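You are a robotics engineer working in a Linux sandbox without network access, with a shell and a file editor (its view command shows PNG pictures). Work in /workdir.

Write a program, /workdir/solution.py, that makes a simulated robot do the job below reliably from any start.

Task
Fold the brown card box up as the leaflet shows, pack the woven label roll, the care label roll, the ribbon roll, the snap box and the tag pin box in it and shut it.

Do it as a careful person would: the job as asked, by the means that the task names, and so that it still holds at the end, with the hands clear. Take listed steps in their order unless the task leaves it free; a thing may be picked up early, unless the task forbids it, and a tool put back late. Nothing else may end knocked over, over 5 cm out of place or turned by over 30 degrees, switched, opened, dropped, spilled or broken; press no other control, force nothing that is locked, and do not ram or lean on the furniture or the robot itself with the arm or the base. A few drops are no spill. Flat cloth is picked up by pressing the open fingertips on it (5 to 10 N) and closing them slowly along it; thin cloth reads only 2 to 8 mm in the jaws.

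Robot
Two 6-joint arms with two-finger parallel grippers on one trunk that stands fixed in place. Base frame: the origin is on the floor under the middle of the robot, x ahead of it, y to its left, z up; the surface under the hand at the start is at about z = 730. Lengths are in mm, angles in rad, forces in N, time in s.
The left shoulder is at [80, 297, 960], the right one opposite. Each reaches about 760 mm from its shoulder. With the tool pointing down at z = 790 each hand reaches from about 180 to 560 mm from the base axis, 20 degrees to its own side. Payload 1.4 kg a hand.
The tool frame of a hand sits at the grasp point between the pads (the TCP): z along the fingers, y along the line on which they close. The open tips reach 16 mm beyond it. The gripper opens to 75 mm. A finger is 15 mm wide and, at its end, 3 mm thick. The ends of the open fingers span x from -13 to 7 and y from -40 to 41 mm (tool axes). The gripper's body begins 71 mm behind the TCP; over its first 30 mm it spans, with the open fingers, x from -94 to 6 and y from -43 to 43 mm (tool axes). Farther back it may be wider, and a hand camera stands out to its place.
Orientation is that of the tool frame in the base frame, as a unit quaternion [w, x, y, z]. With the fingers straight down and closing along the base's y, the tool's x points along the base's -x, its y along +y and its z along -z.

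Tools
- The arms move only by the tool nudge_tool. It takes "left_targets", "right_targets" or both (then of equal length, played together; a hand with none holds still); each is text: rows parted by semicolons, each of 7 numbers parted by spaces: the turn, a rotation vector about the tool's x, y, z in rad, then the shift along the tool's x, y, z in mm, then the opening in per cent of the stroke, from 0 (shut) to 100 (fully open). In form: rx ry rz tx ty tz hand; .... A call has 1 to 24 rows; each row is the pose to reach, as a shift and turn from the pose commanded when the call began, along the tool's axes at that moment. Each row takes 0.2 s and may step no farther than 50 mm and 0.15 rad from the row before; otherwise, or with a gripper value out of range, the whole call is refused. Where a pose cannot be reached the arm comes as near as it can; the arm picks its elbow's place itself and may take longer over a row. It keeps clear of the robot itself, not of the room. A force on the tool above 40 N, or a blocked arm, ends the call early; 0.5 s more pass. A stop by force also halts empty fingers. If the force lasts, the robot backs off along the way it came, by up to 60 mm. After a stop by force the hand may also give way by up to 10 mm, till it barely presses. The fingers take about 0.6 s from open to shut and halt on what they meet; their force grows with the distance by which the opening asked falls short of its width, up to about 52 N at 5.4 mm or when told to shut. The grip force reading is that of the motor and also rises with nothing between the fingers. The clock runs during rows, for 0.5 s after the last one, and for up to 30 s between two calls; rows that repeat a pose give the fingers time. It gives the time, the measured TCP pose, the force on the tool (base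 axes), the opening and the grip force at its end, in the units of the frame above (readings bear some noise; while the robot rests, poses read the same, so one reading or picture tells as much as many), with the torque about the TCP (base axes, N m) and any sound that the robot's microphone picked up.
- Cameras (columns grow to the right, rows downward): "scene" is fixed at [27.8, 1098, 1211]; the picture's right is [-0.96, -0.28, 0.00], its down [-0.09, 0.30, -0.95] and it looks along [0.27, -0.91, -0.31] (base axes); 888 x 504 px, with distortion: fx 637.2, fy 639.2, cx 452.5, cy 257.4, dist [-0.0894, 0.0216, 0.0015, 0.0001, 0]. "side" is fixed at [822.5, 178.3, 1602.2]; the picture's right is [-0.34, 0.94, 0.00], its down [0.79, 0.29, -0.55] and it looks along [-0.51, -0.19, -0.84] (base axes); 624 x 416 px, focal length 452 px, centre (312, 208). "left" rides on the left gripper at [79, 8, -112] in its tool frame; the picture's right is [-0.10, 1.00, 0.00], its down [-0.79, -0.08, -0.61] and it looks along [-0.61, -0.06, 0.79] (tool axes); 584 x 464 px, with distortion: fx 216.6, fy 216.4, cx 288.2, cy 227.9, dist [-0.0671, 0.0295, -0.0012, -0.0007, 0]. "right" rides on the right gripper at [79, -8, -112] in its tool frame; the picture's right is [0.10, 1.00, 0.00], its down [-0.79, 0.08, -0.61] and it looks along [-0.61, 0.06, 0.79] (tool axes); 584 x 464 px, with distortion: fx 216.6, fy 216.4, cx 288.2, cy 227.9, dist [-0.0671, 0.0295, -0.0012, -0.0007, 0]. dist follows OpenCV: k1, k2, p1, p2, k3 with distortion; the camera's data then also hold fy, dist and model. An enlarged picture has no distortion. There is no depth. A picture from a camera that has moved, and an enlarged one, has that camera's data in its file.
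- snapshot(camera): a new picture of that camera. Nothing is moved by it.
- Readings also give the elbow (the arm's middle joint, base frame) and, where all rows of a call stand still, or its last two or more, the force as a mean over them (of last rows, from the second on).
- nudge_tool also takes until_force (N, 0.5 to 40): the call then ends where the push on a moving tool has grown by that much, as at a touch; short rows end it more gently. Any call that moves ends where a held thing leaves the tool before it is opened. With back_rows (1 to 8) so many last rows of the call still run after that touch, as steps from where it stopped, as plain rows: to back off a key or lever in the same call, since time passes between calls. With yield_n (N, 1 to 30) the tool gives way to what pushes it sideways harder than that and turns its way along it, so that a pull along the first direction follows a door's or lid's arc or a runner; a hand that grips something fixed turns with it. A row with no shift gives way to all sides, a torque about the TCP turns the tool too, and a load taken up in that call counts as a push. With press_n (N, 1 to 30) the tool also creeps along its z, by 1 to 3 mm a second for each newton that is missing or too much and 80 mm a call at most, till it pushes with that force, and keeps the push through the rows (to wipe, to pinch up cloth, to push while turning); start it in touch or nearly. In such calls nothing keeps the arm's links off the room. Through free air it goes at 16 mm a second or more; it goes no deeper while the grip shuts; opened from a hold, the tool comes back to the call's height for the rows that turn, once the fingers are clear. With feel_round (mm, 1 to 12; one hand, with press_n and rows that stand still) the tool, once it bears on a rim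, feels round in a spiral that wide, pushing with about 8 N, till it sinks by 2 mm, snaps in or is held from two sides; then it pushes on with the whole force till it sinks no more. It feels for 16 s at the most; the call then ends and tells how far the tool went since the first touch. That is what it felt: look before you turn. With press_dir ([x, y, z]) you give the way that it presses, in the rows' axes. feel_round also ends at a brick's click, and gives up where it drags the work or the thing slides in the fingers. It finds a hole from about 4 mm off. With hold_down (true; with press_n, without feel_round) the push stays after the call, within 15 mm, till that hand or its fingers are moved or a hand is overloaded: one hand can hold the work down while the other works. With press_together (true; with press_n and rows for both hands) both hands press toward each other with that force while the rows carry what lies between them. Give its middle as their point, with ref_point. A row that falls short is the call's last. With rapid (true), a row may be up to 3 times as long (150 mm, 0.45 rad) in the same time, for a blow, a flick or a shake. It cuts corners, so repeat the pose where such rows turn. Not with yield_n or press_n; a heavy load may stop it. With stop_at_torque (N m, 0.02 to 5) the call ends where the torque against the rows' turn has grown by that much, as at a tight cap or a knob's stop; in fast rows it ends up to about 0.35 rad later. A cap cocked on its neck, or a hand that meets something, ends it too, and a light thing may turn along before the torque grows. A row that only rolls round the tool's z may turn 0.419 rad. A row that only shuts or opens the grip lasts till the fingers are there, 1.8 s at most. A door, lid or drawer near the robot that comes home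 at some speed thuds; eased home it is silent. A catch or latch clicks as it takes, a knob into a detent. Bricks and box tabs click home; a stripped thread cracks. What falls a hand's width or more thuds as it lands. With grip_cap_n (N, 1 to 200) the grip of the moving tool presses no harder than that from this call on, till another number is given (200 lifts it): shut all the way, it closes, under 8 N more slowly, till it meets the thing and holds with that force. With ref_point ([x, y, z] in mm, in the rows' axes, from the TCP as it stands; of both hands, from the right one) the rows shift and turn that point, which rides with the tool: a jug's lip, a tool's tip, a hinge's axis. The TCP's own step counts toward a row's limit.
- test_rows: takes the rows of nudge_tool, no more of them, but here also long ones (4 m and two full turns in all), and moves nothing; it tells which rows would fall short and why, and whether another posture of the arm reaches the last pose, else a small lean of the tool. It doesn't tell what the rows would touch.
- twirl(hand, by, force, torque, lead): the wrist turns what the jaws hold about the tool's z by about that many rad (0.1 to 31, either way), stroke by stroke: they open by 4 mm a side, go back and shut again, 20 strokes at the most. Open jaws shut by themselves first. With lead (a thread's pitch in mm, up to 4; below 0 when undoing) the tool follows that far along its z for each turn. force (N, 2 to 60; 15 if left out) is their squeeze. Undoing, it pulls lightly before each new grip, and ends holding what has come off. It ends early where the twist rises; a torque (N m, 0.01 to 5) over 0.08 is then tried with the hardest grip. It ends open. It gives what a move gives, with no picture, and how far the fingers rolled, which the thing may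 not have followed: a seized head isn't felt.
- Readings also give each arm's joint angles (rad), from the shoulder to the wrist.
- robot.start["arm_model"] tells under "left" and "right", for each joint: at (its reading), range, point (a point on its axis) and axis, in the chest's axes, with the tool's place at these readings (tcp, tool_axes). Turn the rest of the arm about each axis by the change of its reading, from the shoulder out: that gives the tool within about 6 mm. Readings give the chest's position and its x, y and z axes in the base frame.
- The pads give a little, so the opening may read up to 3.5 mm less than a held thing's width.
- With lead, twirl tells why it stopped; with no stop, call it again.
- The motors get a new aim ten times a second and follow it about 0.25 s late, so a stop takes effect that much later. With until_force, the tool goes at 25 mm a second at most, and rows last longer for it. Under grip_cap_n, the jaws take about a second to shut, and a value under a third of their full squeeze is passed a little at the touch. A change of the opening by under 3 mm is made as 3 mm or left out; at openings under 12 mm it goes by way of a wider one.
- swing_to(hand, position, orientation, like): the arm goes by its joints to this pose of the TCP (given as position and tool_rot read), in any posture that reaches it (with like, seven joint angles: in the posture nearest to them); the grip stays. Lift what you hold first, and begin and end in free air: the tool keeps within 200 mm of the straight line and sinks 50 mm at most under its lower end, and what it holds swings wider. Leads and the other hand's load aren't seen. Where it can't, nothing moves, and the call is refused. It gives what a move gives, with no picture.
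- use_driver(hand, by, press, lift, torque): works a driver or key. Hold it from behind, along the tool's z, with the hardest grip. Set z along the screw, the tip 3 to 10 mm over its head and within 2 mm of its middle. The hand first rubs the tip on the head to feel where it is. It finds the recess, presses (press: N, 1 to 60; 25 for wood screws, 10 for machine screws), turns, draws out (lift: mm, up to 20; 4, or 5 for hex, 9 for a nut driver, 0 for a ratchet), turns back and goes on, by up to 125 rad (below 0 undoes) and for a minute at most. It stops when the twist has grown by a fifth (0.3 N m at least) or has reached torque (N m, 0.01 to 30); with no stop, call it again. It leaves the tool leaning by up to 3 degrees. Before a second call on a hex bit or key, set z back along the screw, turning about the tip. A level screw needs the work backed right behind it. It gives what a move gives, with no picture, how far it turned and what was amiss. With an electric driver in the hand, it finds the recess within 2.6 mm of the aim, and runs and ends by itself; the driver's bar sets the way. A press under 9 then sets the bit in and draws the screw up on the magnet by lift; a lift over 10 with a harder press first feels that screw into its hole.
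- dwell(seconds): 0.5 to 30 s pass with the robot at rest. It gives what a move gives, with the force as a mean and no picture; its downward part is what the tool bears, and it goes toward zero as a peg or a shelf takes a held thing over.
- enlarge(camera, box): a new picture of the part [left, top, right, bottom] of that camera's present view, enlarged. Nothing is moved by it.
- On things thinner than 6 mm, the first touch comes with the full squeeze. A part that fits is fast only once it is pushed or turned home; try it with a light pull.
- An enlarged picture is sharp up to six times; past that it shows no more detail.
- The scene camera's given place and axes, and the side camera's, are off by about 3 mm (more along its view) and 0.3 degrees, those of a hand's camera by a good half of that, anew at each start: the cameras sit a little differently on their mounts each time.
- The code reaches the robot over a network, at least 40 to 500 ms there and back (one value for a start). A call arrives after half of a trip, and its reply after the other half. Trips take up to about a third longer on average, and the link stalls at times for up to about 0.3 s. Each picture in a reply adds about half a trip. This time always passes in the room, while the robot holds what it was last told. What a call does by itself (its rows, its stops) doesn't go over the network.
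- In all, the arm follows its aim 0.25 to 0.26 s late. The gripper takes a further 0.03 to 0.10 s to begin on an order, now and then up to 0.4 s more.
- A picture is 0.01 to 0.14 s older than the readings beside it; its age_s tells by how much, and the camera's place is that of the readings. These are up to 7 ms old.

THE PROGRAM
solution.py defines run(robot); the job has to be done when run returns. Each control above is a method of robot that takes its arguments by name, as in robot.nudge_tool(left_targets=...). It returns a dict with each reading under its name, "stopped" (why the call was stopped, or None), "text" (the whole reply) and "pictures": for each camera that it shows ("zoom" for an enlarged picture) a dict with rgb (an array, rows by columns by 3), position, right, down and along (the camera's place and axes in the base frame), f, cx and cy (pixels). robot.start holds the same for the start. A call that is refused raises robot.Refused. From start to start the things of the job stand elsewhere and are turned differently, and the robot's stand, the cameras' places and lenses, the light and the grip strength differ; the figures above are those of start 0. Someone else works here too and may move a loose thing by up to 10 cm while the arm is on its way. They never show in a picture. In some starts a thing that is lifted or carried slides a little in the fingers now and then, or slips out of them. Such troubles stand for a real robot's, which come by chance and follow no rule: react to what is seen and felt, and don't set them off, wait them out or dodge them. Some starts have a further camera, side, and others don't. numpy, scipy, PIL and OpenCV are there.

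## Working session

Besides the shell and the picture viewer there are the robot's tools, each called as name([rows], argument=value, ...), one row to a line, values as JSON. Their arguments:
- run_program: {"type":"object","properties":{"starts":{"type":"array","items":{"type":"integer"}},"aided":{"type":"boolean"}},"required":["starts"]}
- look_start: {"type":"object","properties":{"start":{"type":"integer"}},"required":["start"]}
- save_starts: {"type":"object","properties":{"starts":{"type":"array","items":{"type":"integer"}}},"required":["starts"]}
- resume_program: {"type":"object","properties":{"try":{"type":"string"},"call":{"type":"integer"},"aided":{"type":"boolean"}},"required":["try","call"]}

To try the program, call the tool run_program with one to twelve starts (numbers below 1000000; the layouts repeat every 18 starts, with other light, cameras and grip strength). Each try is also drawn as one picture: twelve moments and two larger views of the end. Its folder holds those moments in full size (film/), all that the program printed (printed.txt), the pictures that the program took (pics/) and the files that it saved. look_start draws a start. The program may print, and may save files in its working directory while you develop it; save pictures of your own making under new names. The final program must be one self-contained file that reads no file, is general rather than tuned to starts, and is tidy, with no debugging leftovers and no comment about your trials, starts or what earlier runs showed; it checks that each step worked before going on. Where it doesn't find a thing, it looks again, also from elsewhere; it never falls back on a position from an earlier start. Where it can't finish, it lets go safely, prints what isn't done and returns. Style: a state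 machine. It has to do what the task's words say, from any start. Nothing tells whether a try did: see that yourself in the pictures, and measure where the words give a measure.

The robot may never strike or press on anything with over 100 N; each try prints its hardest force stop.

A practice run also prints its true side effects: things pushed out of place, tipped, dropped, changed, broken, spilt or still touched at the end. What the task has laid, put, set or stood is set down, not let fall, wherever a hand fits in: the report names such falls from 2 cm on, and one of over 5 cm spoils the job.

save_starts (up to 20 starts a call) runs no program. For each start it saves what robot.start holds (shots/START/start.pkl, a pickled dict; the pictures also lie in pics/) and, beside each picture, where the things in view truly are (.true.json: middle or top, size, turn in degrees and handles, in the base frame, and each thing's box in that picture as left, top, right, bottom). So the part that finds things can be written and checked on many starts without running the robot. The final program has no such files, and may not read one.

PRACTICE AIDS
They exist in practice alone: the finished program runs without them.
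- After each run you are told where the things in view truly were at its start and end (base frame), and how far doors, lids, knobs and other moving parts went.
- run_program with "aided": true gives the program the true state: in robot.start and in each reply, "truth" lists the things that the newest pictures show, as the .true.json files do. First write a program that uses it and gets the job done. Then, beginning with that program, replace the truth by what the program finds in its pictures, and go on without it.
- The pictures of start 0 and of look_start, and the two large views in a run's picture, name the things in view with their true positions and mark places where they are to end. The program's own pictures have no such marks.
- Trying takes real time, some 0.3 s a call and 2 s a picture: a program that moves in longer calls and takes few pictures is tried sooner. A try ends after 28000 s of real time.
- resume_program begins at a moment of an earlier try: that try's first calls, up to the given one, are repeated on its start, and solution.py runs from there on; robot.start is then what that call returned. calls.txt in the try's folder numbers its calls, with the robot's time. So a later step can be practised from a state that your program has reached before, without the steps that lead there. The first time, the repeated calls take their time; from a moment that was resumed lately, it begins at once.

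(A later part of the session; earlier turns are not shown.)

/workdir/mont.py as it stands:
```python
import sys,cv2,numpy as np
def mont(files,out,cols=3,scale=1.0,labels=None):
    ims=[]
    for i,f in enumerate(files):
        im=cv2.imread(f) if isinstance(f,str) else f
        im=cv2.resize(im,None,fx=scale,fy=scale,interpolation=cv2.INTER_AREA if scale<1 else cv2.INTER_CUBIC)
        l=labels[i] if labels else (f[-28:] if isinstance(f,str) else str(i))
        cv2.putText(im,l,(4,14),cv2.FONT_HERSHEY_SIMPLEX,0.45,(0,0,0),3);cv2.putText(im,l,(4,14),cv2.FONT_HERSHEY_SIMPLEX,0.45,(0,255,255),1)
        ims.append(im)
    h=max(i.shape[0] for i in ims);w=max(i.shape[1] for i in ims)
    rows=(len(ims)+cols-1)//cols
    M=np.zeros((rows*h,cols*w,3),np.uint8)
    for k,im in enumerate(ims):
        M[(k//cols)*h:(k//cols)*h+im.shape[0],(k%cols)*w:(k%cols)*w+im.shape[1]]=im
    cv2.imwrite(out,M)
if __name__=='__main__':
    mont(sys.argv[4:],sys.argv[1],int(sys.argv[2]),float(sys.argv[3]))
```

View /workdir/v/a.png

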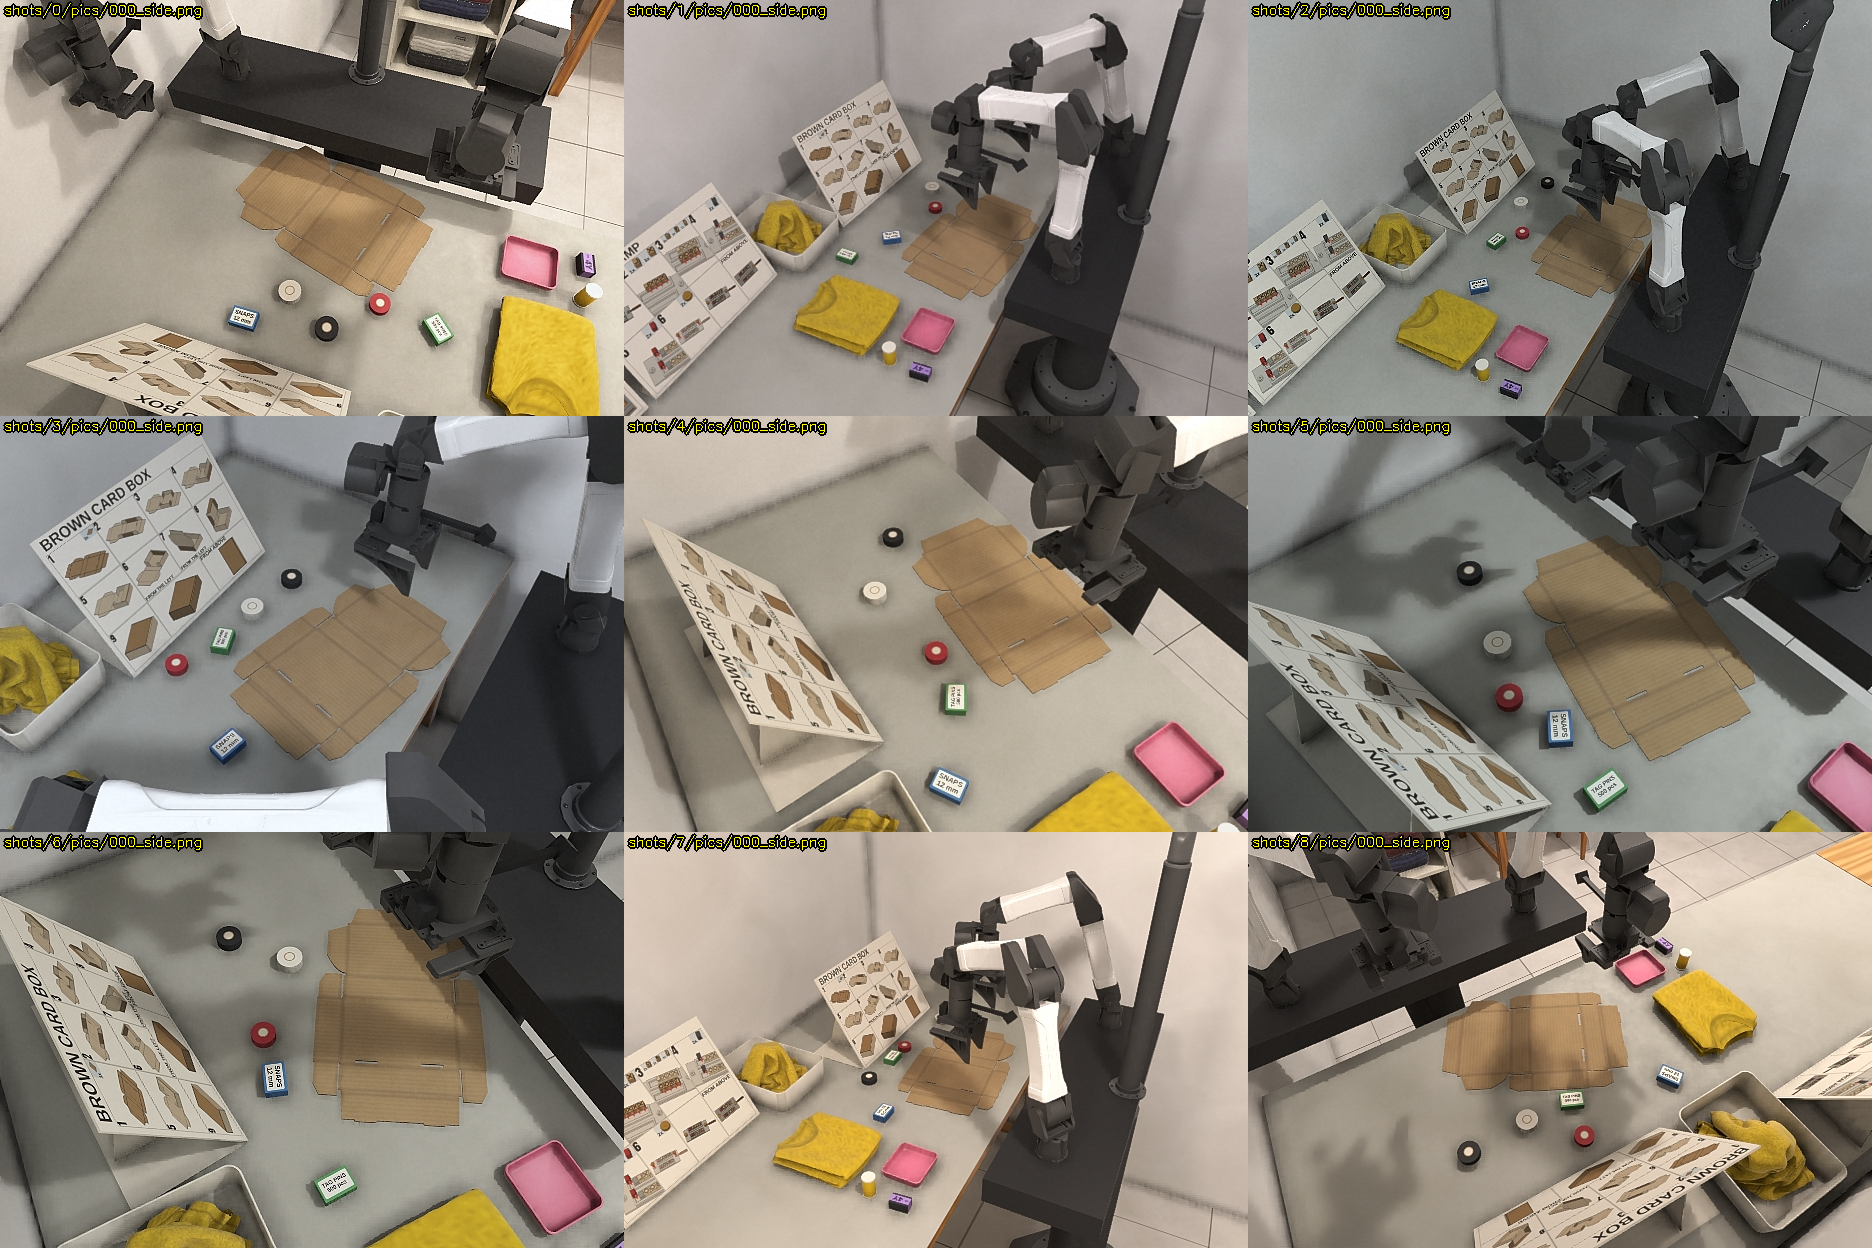

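View /workdir/v/b.png

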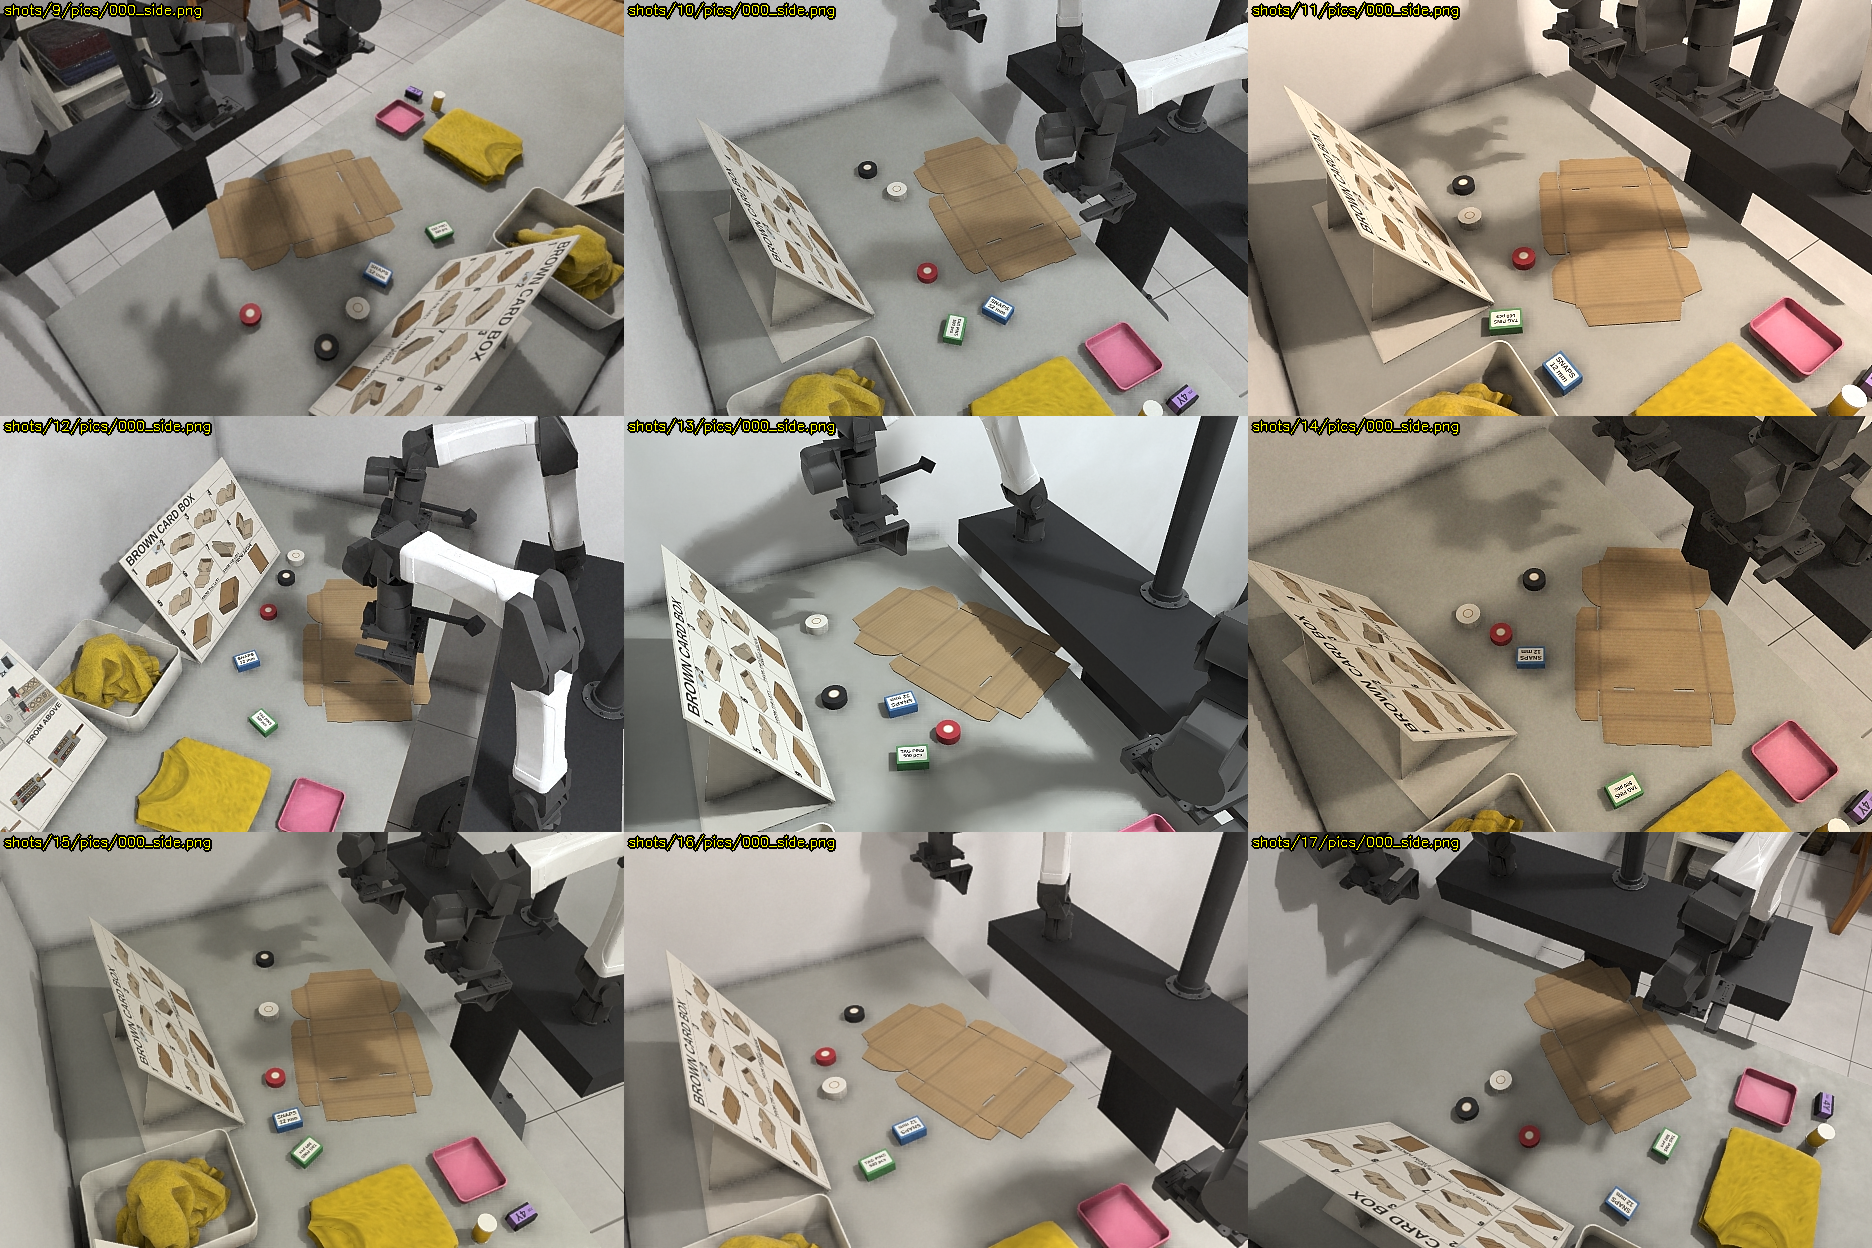

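```bash
cd /workdir; cat > solution.py <<'E'
import numpy as np, cv2, json
def run(robot):
    print(json.dumps(robot.start.get('truth'),indent=0)[:100])
    for i,b in enumerate([[20,20,280,270],[20,20,160,150],[130,20,270,150],[40,130,180,270],[130,100,270,230],[220,160,460,350],[220,230,360,350],[320,160,460,280]]):
        r=robot.enlarge(camera='side',box=b)
        p=r['pictures']['zoom']
        print({k:(v if k!='rgb' else v.shape) for k,v in p.items()}, r.keys())
        print(r['text'])
    print(json.dumps(r.get('truth')))
E
```

```text
(no output)
```

run_program(starts=[3], aided=true)

```text
start 3: the program ran to its end; ended at 2 s after 8 calls; force stops 0; side effects: none; picture: runs/002_start3/film.png
truly, at the start (base frame, mm): brown card box middle [426.0, -85.0, 731.0], turned 166.0 degrees; woven label roll middle [621.0, -258.0, 739.0], turned 13.0 degrees; brown card box inside top [426.0, -86.0, 733.0], turned 166.0 degrees; care label roll middle [639.0, -140.0, 740.0], turned 100.0 degrees; ribbon roll middle [678.0, 53.0, 738.0], turned -177.0 degrees; snap box middle [488.0, 138.0, 740.0], turned -102.0 degrees; tag pin box middle [638.0, -40.0, 740.0], turned -68.0 degrees; brown card box right lid wing middle [278.0, -229.0, 731.0], turned to 0.0 degrees (shut 90.0, open 0.0); brown card box lid middle [384.0, -253.0, 731.0], turned to -0.0 degrees (shut 90.0, open 0.0); brown card box right back ear middle [289.0, -142.0, 731.0], turned to 0.0 degrees (shut 90.0, open 0.0); brown card box back wall middle [405.0, -171.0, 731.0], turned to -0.0 degrees (shut 90.0, open 0.0); brown card box lid flap middle [365.0, -330.0, 731.0], turned to 0.0 degrees (shut 90.0, open 0.0); brown card box right side middle [311.0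, -56.0, 731.0], turned to 0.0 degrees (shut 90.0, open 0.0); spare label bundle middle [335.0, 472.0, 742.0], turned -84.0 degrees; brown card box left lid wing middle [489.0, -282.0, 731.0], turned to 0.0 degrees (shut 90.0, open 0.0); thread reel middle [415.0, 470.0, 757.0], turned 90.0 degrees
truly, at the end (base frame, mm): brown card box middle [426.0, -85.0, 731.0], turned 166.0 degrees; woven label roll middle [621.0, -258.0, 739.0], turned 13.0 degrees; brown card box inside top [426.0, -86.0, 733.0], turned 166.0 degrees; care label roll middle [639.0, -140.0, 740.0], turned 100.0 degrees; ribbon roll middle [678.0, 53.0, 738.0], turned -177.0 degrees; snap box middle [488.0, 138.0, 740.0], turned -102.0 degrees; tag pin box middle [638.0, -40.0, 740.0], turned -68.0 degrees; brown card box right lid wing middle [278.0, -229.0, 731.0], turned to 0.0 degrees (shut 90.0, open 0.0); brown card box lid middle [384.0, -253.0, 731.0], turned to -0.0 degrees (shut 90.0, open 0.0); brown card box right back ear middle [289.0, -142.0, 731.0], turned to 0.0 degrees (shut 90.0, open 0.0); brown card box back wall middle [405.0, -171.0, 731.0], turned to -0.0 degrees (shut 90.0, open 0.0); brown card box lid flap middle [365.0, -330.0, 731.0], turned to 0.0 degrees (shut 90.0, open 0.0); brown card box right side middle [311.0, -56.0, 731.0], turned to 0.0 degrees (shut 90.0, open 0.0); spare label bundle middle [335.0, 472.0, 742.0], turned -84.0 degrees; brown card box left lid wing middle [489.0, -282.0, 731.0], turned to 0.0 degrees (shut 90.0, open 0.0); thread reel middle [415.0, 470.0, 757.0], turned 90.0 degrees
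truly, parts that move: brown card box right lid wing turns from 90 (shut) to 0 (open) degrees: 0 at the start, 0 to 0 on the way, 0 at the end; brown card box lid turns from 90 (shut) to 0 (open) degrees: -0 at the start, -0 to -0 on the way, -0 at the end; brown card box right back ear turns from 90 (shut) to 0 (open) degrees: 0 at the start, 0 to 0 on the way, 0 at the end; brown card box back wall turns from 90 (shut) to 0 (open) degrees: -0 at the start, -0 to -0 on the way, -0 at the end; brown card box lid flap turns from 90 (shut) to 0 (open) degrees: 0 at the start, 0 to 0 on the way, 0 at the end; brown card box right side turns from 90 (shut) to 0 (open) degrees: 0 at the start, 0 to 0 on the way, 0 at the end; brown card box left lid wing turns from 90 (shut) to 0 (open) degrees: 0 at the start, 0 to 0 on the way, 0 at the end
0, 18.0], "yaw": 13.0, "tilt": 0, "foot_top_z": [730.0, 748.0]}, {"name": "brown card box inside", "top": [426.0, -86.0, 733.0], "size": [166.0, 96.0], "yaw": 166.0}, {"name": "care label roll", "centre": [639.0, -140.0, 740.0], "size": [46.0, 46.0, 20.0], "yaw": 100.0, "tilt": 0, "foot_top_z": [730.0, 750.0]}, {"name": "ribbon roll", "centre": [678.0, 53.0, 738.0], "size": [42.0, 42.0, 17.0], "yaw": -177.0, "tilt": 0, "foot_top_z": [730.0, 747.0]}, {"name": "snap box", "centre": [488.0, 138.0, 740.0], "size": [52.0, 36.0, 20.0], "yaw": -102.0, "tilt": 0, "foot_top_z": [730.0, 750.0]}, {"name": "tag pin box", "centre": [638.0, -40.0, 740.0], "size": [52.0, 36.0, 20.0], "yaw": -68.0, "tilt": 0, "foot_top_z": [730.0, 750.0]}, {"name": "brown card box right lid wing", "centre": [278.0, -229.0, 731.0], "handles": [[264.0, -236.0, 731.0]], "moves": "turns", "axis": [0.24, 0.97, 0.0], "pivot": [295.0, -230.0, 731.0], "now": 0.0, "shut_open":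 [90.0, 0.0]}, {"name": "brown card box lid", "centre": [384.0, -253.0, 731.0], "moves": "turns", "axis": [-0.97, 0.24, 0.0], "pivot": [399.0, -193.0, 731.0], "now": -0.0, "shut_open": [90.0, 0.0]}, {"name": "brown card box right back ear", "centre": [289.0, -142.0, 731.0], "handles": [[289.0, -161.0, 731.0]], "moves": "turns", "axis": [-0.97, 0.24, 0.0], "pivot": [295.0, -117.0, 731.0], "now": 0.0, "shut_open": [90.0, 0.0]}, {"name": "brown card box back wall", "centre": [405.0, -171.0, 731.0], "moves": "turns", "axis": [-0.97, 0.24, 0.0], "pivot": [410.0, -149.0, 731.0], "now": -0.0, "shut_open": [90.0, 0.0]}, {"name": "brown card box lid flap", "centre": [365.0, -330.0, 731.0], "handles": [[362.0, -340.0, 731.0]], "moves": "turns", "axis": [-0.97, 0.24, 0.0], "pivot": [369.0, -312.0, 731.0], "now": 0.0, "shut_open": [90.0, 0.0]}, {"name": "brown card box right side", "centre": [311.0, -56.0, 731.0], "moves": "turns", "axis": [0.24, 0.97, 0.0], "pivot": [333.0, -61.0, 731.0], "now": 0.0, "shut_open": [90.0, 0.0]}, {"name": "spare label bundle", "centre": [335.0, 472.0, 742.0], "size": [28.0, 45.0, 24.0], "yaw": -84.0, "tilt": 0, "foot_top_z": [730.0, 754.0]}, {"name": "brown card box left lid wing", "centre": [489.0, -282.0, 731.0], "handles": [[498.0, -295.0, 731.0]], "moves": "turns", "axis": [-0.24, -0.97, 0.0], "pivot": [473.0, -275.0, 731.0], "now": 0.0, "shut_open": [90.0, 0.0]}, {"name": "thread reel", "centre": [415.0, 470.0, 757.0], "size": [31.0, 31.0, 55.0], "yaw": 90.0, "tilt": 0, "foot_top_z": [730.0, 785.0]}]
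```

```bash
cd /workdir; ls -R runs | head -60; head -c 2500 runs/002_start3/printed.txt; cat runs/002_start3/calls.txt
```

```text
runs:
002_start3

runs/002_start3:
calls.txt
film
film.png
pics
printed.txt
solution.py

runs/002_start3/film:
00_0s.png
01_0s.png
02_0s.png
03_0s.png
04_0s.png
05_0s.png
06_2s.png
07_2s.png
08_2s.png
09_2s.png
10_2s.png
11_2s.png

runs/002_start3/pics:
000_left.json
000_left.png
000_right.json
000_right.png
000_scene.json
000_scene.png
000_side.json
000_side.png
001_zoom.json
001_zoom.png
002_zoom.json
002_zoom.png
003_zoom.json
003_zoom.png
004_zoom.json
004_zoom.png
005_zoom.json
005_zoom.png
006_zoom.json
006_zoom.png
007_zoom.json
007_zoom.png
008_zoom.json
008_zoom.png
[
{
"name": "brown card box",
"centre": [
426.0,
-85.0,
731.0
],
"size": [
193.0,
133.0,
3.0
],
"yaw
{'position': array([ 111.9,  469.7, 1616.3]), 'right': array([-0.8458, -0.5334,  0.    ]), 'down': array([-0.4044,  0.6413, -0.6521]), 'along': array([ 0.3479, -0.5516, -0.7581]), 'f': 950.9, 'cx': 519.2, 'cy': 312.8, 'age_s': 0.047, 'rgb': (416, 624, 3)} dict_keys(['stopped', 'text', '1.66 times; it has an f, cx and cy of its own', 'truth', 'pictures'])
1.66 times; it has an f, cx and cy of its own
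{'position': array([ 111.9,  469.7, 1616.3]), 'right': array([-0.8458, -0.5334,  0.    ]), 'down': array([-0.4044,  0.6413, -0.6521]), 'along': array([ 0.3479, -0.5516, -0.7581]), 'f': 1828.7, 'cx': 998.4, 'cy': 601.6, 'age_s': 0.061, 'rgb': (416, 624, 3)} dict_keys(['stopped', 'text', '3.20 times; it has an f, cx and cy of its own', 'truth', 'pictures'])
3.20 times; it has an f, cx and cy of its own
{'position': array([ 111.9,  469.7, 1616.3]), 'right': array([-0.8458, -0.5334,  0.    ]), 'down': array([-0.4044,  0.6413, -0.6521]), 'along': array([ 0.3479, -0.5516, -0.7581]), 'f': 1828.7, 'cx': 670.4, 'cy': 601.6, 'age_s': 0.035, 'rgb': (416, 624, 3)} dict_keys(['stopped', 'text', '3.20 times; it has an f, cx and cy of its own', 'truth', 'pictures'])
3.20 times; it has an f, cx and cy of its own
{'position': array([ 111.9,  469.7, 1616.3]), 'right': array([-0.8458, -0.5334,  0.    ]), 'down': array([-0.4044,  0.6413, -0.6521]), 'along': array([ 0.3479, -0.5516, -0.7581]), 'f': 1698.1, 'cx': 912.2, 'cy': 231.8, 'age_s': 0.085, 'rgb': (416, 624, 3)} dict_keys(['stopped', 'text', '2.97 times; it has an f, cx and cy of its own', 'truth', 'pictures'])
2.97 times; it has an f, cx and cy of its own
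{'position': array([ 111.9,  469.7, 1616.3]), 'right': array([-0.8458, -0.5334,  0.    ]), 'down': array([-0.4044,  0.6413, -0.6521]), 'along': array([ 0.3479, -0.5516, -0.7581]), 'f': 1828.7, 'cx': 670.4, 'cy': 345.6, 'age_s': 0.049, 'rgb': (416, 624, 3)} dict_keys(['stopped', 'text', '3.20 times; it has an f, cx and cy of its own', 'truth', 'pictures'])
3.20 times; it has an f, cx and cy of its own
{'position': array([ 111.9,  469.7, 1616.3]), 'right': array([-0.8458, -0.5334,  0.    ]), 'down': array([-0.4044,  0.6413, -0.6521]), 'along': array([ 0.3479, -0.5516, -0.7581]), 'f': 1251.2, 'cx': 250.7, 'cy': 105.1, 'age_s': 0.099, 'rgb': (416, 624, 3)} dict_keys(['stopped', 'text', '2.19 times; it has an f, cx and cy of its own', 'truth', 'pictures'])
2.19 times; it has an 1 0.1 s enlarge
2 0.4 s enlarge
3 0.7 s enlarge
4 0.9 s enlarge
5 1.1 s enlarge
6 1.4 s enlarge
7 1.6 s enlarge
8 2.1 s enlarge
```

```bash
cd /workdir; python3 mont.py v/a.png 2 1.5 runs/002_start3/pics/00{2,3,4,5}_zoom.png;  python3 mont.py v/b.png 2 1.5 runs/002_start3/pics/00{1,6,7,8}_zoom.png
```

```text
(no output)
```

View /workdir/v/a.png

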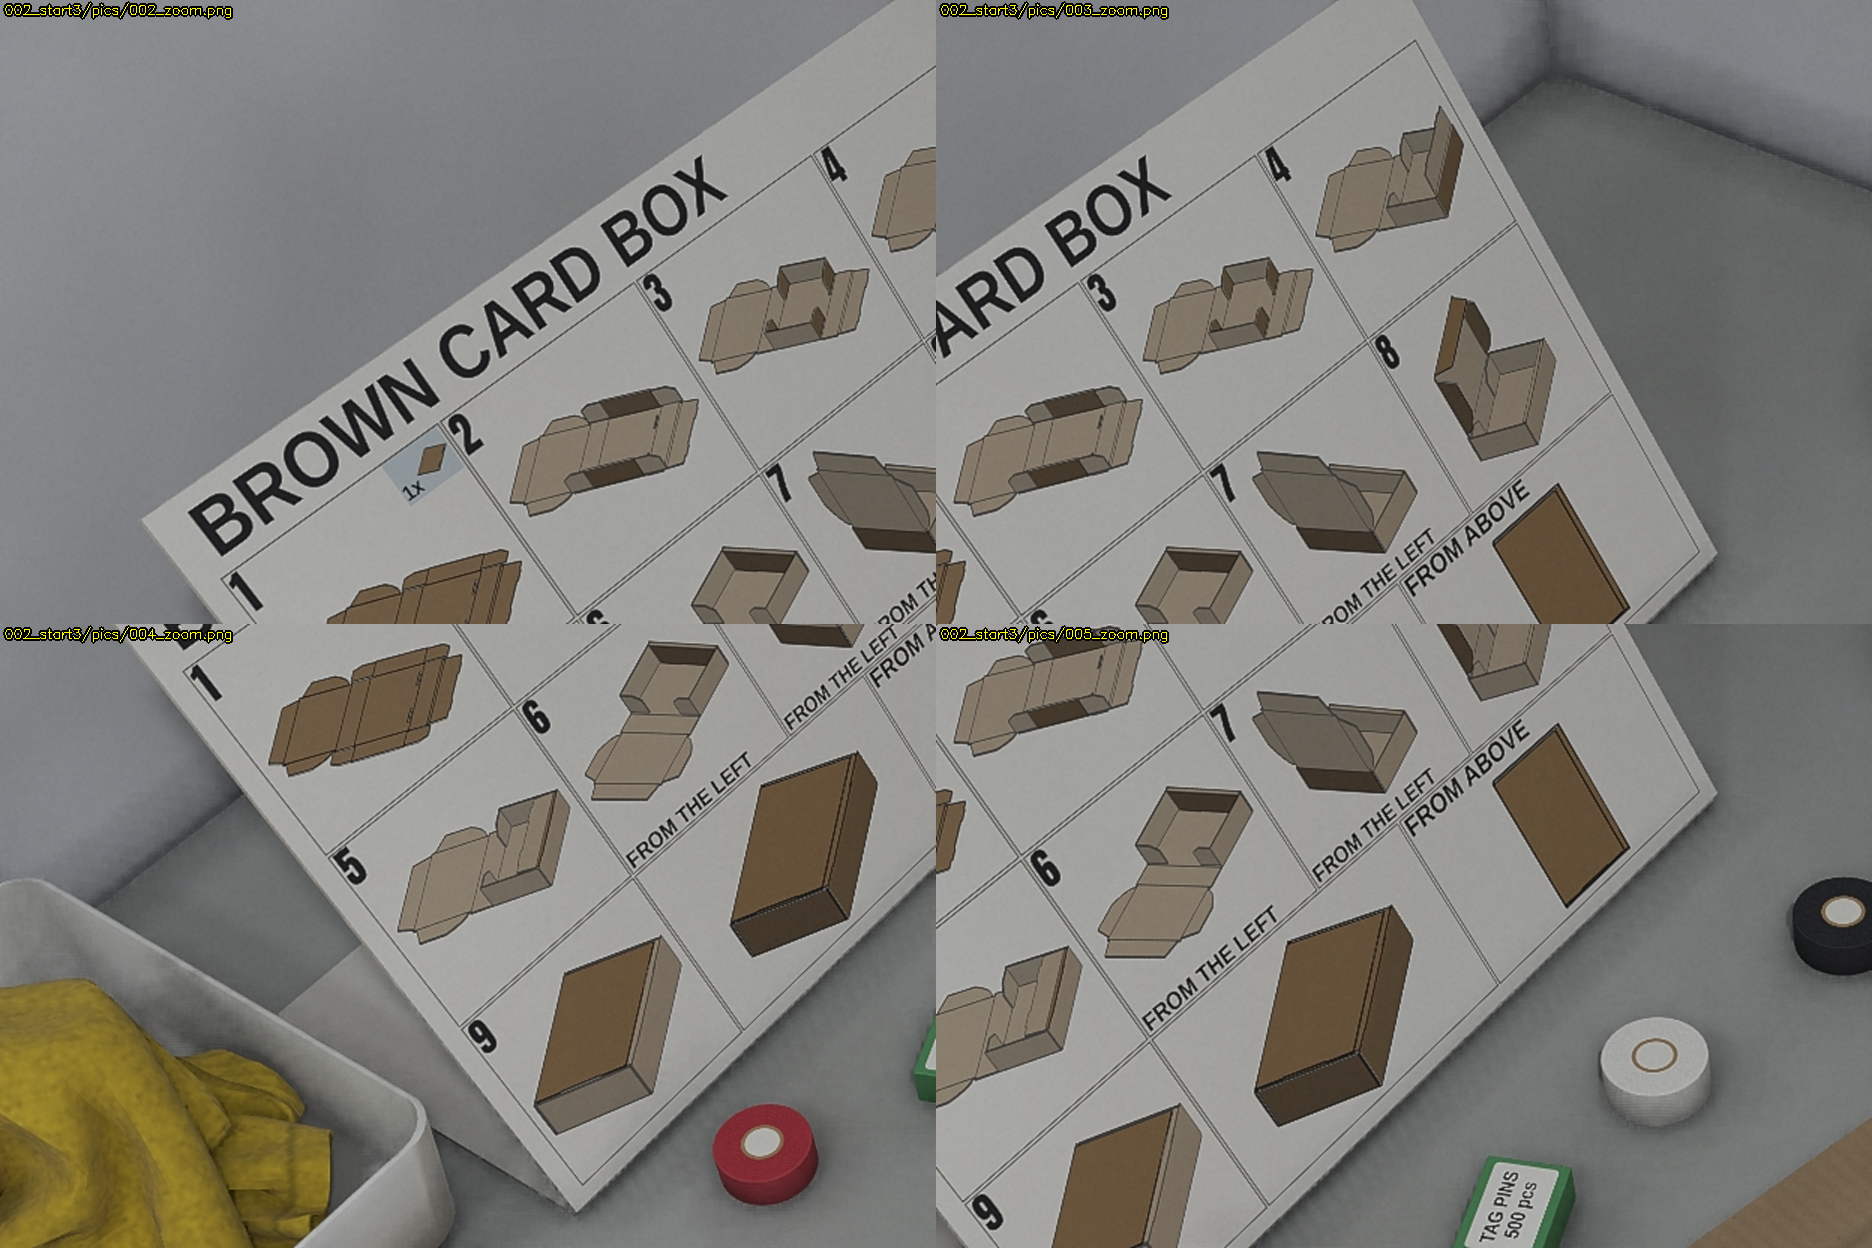

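View /workdir/v/b.png

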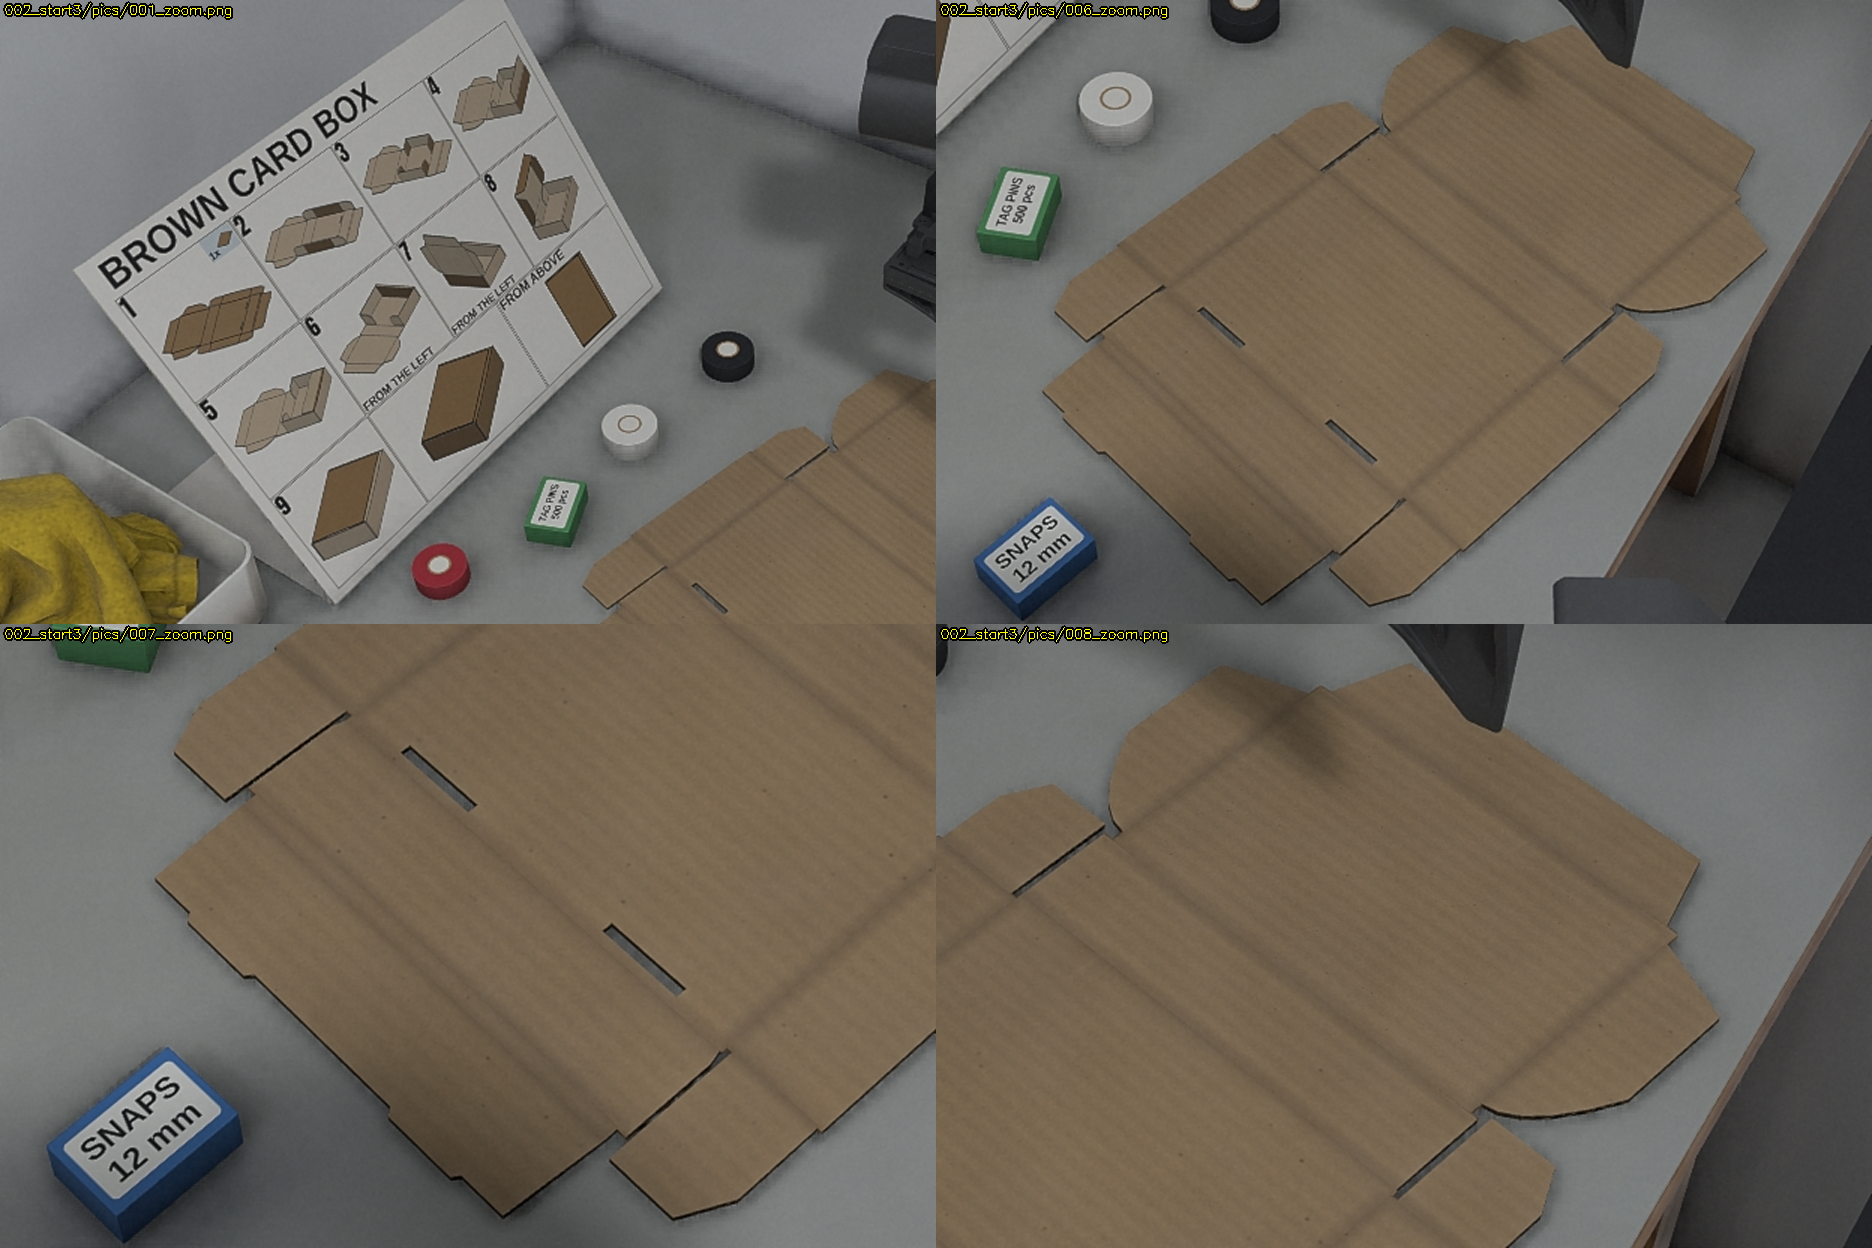

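```bash
cd /workdir; cat > /tmp/a.py <<'E'
import json,glob,pickle,numpy as np,collections
A=collections.defaultdict(list)
for s in range(18):
    T={}
    for f in glob.glob(f'shots/{s}/pics/*.true.json'):
        for t in json.load(open(f))['things']: T[t['name']]=t
    b=T['brown card box']; c=np.array(b['centre']); y=np.radians(b['yaw'])
    R=np.array([[np.cos(y),-np.sin(y),0],[np.sin(y),np.cos(y),0],[0,0,1]])
    for n,t in T.items():
        if 'pivot' in t:
            A[n].append(np.r_[R.T@(np.array(t['pivot'])-c),R.T@(np.array(t['centre'])-c),R.T@np.array(t['axis']), R.T@(np.array(t.get('handles',[c])[0])-c)])
        if n.endswith('inside'): A[n].append(np.r_[R.T@(np.array(t['top'])-c),np.zeros(9)])
np.set_printoptions(precision=1,suppress=True,linewidth=200)
for n,v in sorted(A.items()): 
    m=np.mean(v,0); print(n[15:].ljust(18),len(v),'piv',m[:2],'ctr',m[3:5],'ax',m[6:8],'hdl',m[9:11])
E
python3 /tmp/a.py
cat > /tmp/b.py <<'E'
import json,cv2,numpy as np
c=np.array([426.0,-85.0,733.0]);y=np.radians(166)
R=np.array([[np.cos(y),-np.sin(y),0],[np.sin(y),np.cos(y),0],[0,0,1]])
S=3
X,Y=np.meshgrid(np.arange(-160,160,1/S),np.arange(290,-190,-1/S))
P=np.stack([X,Y,0*X],-1)@R.T+c
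out=None
for k in [6,7,8]:
    j=json.load(open(f'runs/002_start3/pics/00{k}_zoom.json'));im=cv2.imread(f'runs/002_start3/pics/00{k}_zoom.png')
    d=P-np.array(j['position']);z=d@np.array(j['along'])
    u=(d@np.array(j['right'])/z*j['f']+j['cx']).astype('f4');v=(d@np.array(j['down'])/z*j['f']+j['cy']).astype('f4')
    o=cv2.remap(im,u,v,cv2.INTER_CUBIC)
    m=(u>1)&(u<622)&(v>1)&(v<414)
    out=o if out is None else np.where(m[...,None],o,out)
out=cv2.convertScaleAbs(out,alpha=1.4)
for x in range(-150,160,50):
    cv2.line(out,((x+160)*S,0),((x+160)*S,12),(0,0,255));cv2.putText(out,str(x),((x+160)*S,25),0,0.45,(0,0,255))
for yy in range(-150,300,50):
    cv2.line(out,(0,(290-yy)*S),(12,(290-yy)*S),(0,0,255));cv2.putText(out,str(yy),(14,(290-yy)*S),0,0.45,(0,0,255))
cv2.imwrite('v/a.png',out)
E
python3 /tmp/b.py
```

```text
back wall          13 piv [-0.  66.6] ctr [ 0.  89.3] ax [1. 0.] hdl [0. 0.]
front wall         12 piv [  0.3 -66.2] ctr [  0.2 -89. ] ax [-1. -0.] hdl [0. 0.]
inner wall         9 piv [   0.2 -118.1] ctr [   0.2 -140.2] ax [-1. -0.] hdl [   0.6 -154.5]
inside             18 piv [-0.   1.8] ctr [0. 0.] ax [0. 0.] hdl [0. 0.]
left back ear      6 piv [-119.8   63.2] ctr [-119.2   88.5] ax [1. 0.] hdl [-109.7  107.6]
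left front ear     6 piv [-119.3  -63.4] ctr [-118.6  -91.9] ax [-1. -0.] hdl [-109.4 -114.1]
left lid wing      10 piv [-92.  173.3] ctr [-108.6  176. ] ax [-0.  1.] hdl [-121.   186.3]
left side          2 piv [-96.3   0.5] ctr [-119.2    0.1] ax [-0.  1.] hdl [0. 0.]
lid                12 piv [  0.3 111.6] ctr [  0.3 173.3] ax [ 1. -0.] hdl [0. 0.]
lid flap           14 piv [  0.1 234.5] ctr [  0.1 252.8] ax [ 1. -0.] hdl [  0.  263.5]
right back ear     13 piv [119.8  63.2] ctr [119.   88.8] ax [1. 0.] hdl [114.9 107.7]
right front ear    14 piv [119.8 -63. ] ctr [119.2 -91.6] ax [-1. -0.] hdl [ 114.9 -113.9]
right lid wing     12 piv [ 92.5 173. ] ctr [109.2 175.7] ax [-0. -1.] hdl [121.3 186. ]
right side         14 piv [96.6  0. ] ctr [119.3   0.1] ax [ 0. -1.] hdl [0. 0.]
wall top           11 piv [   0.4 -111.4] ctr [   0.4 -114.9] ax [-1. -0.] hdl [0. 0.]
```

View /workdir/v/a.png

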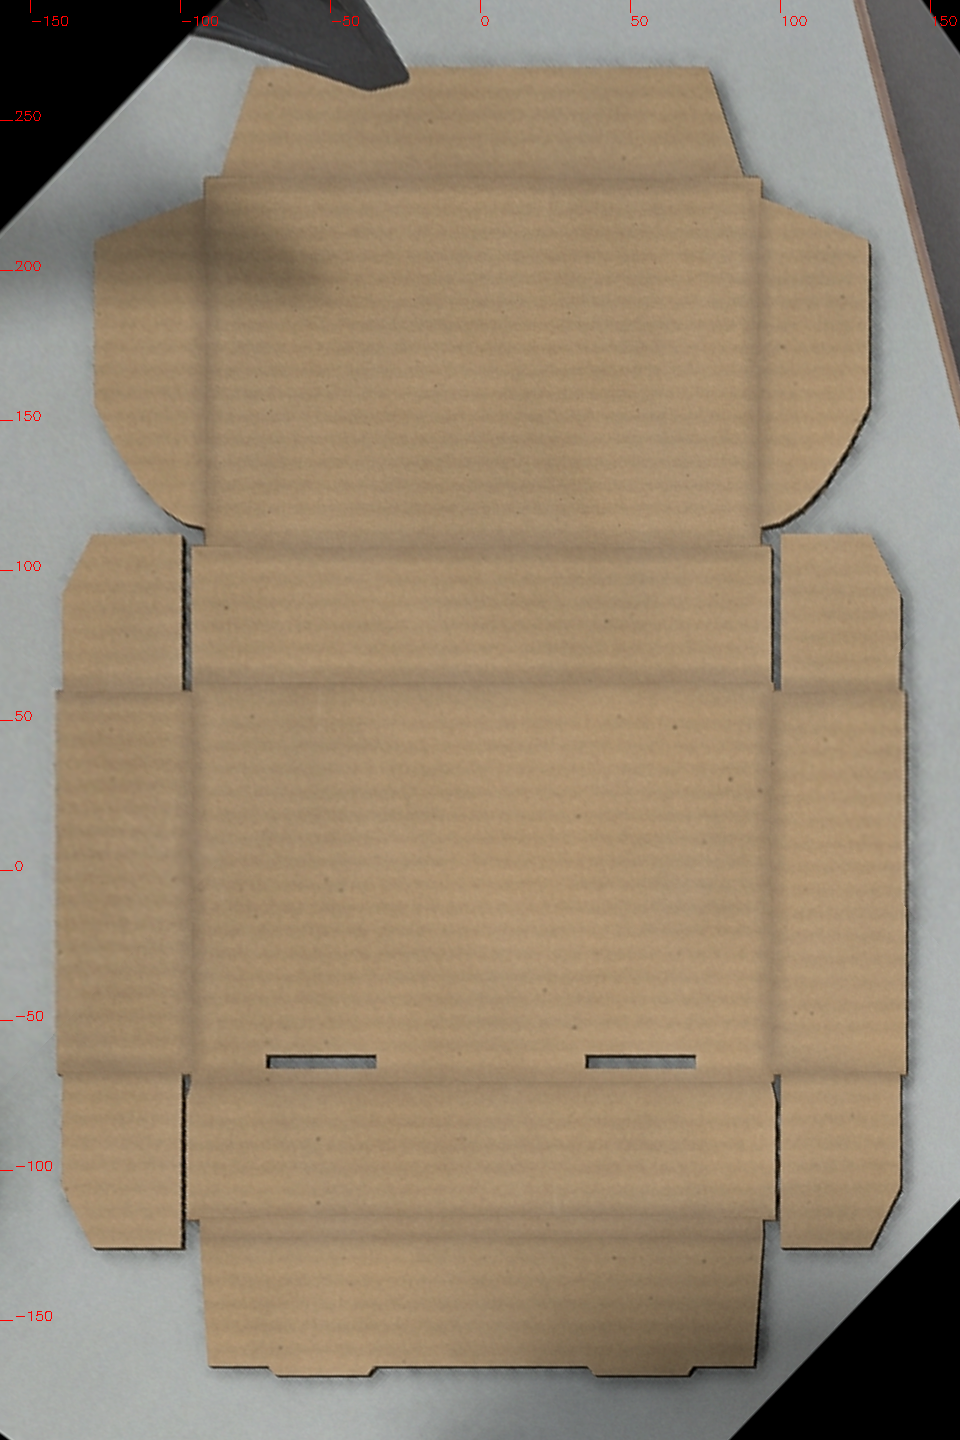

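```bash
cd /workdir
cat > solution.py <<'E'
import numpy as np, cv2, json, time, os
from scipy.spatial.transform import Rotation as Rot
def run(robot):
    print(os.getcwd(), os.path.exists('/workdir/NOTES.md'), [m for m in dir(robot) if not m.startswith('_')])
    t=time.time()
    rows=lambda L:'; '.join(' '.join('%.4f'%v for v in r) for r in L)
    r=robot.nudge_tool(left_targets=rows([[0,0,0,-i*10,-i*15,i*20,100] for i in range(1,9)]))
    print(time.time()-t, r.keys(), r['text'], {k:v['rgb'].shape for k,v in r.get('pictures',{}).items()})
    t=time.time()
    r=robot.dwell(seconds=1); print(time.time()-t,r['text'])
    t=time.time()
    r=robot.snapshot(camera='left'); print(time.time()-t,r.keys(), r['text'])
    r=robot.test_rows(left_targets=rows([[0,0,0,-500,0,0,100]])); print(r['text'], r.keys())
    t=time.time()
    r=robot.nudge_tool(left_targets=rows([[0,0,0,0,0,i*20,0] for i in range(1,8)]),until_force=8)
    print(time.time()-t, r['text'])
    r=robot.snapshot(camera='left');
    r=robot.nudge_tool(left_targets=rows([[0,0,0,0,0,0,0] for i in range(1,4)]))
    print(r['text'])
    r=robot.nudge_tool(left_targets=rows([[0,0,0,0,0,0,0] for i in range(1,4)]),press_n=5,hold_down=True)
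    print(r['text'])
    r=robot.nudge_tool(left_targets=rows([[0,0,0,0,0,-30,0] for i in range(1,4)]))
    print(r['text'])
    r=robot.snapshot(camera='side');
E
```

```text
(no output)
```

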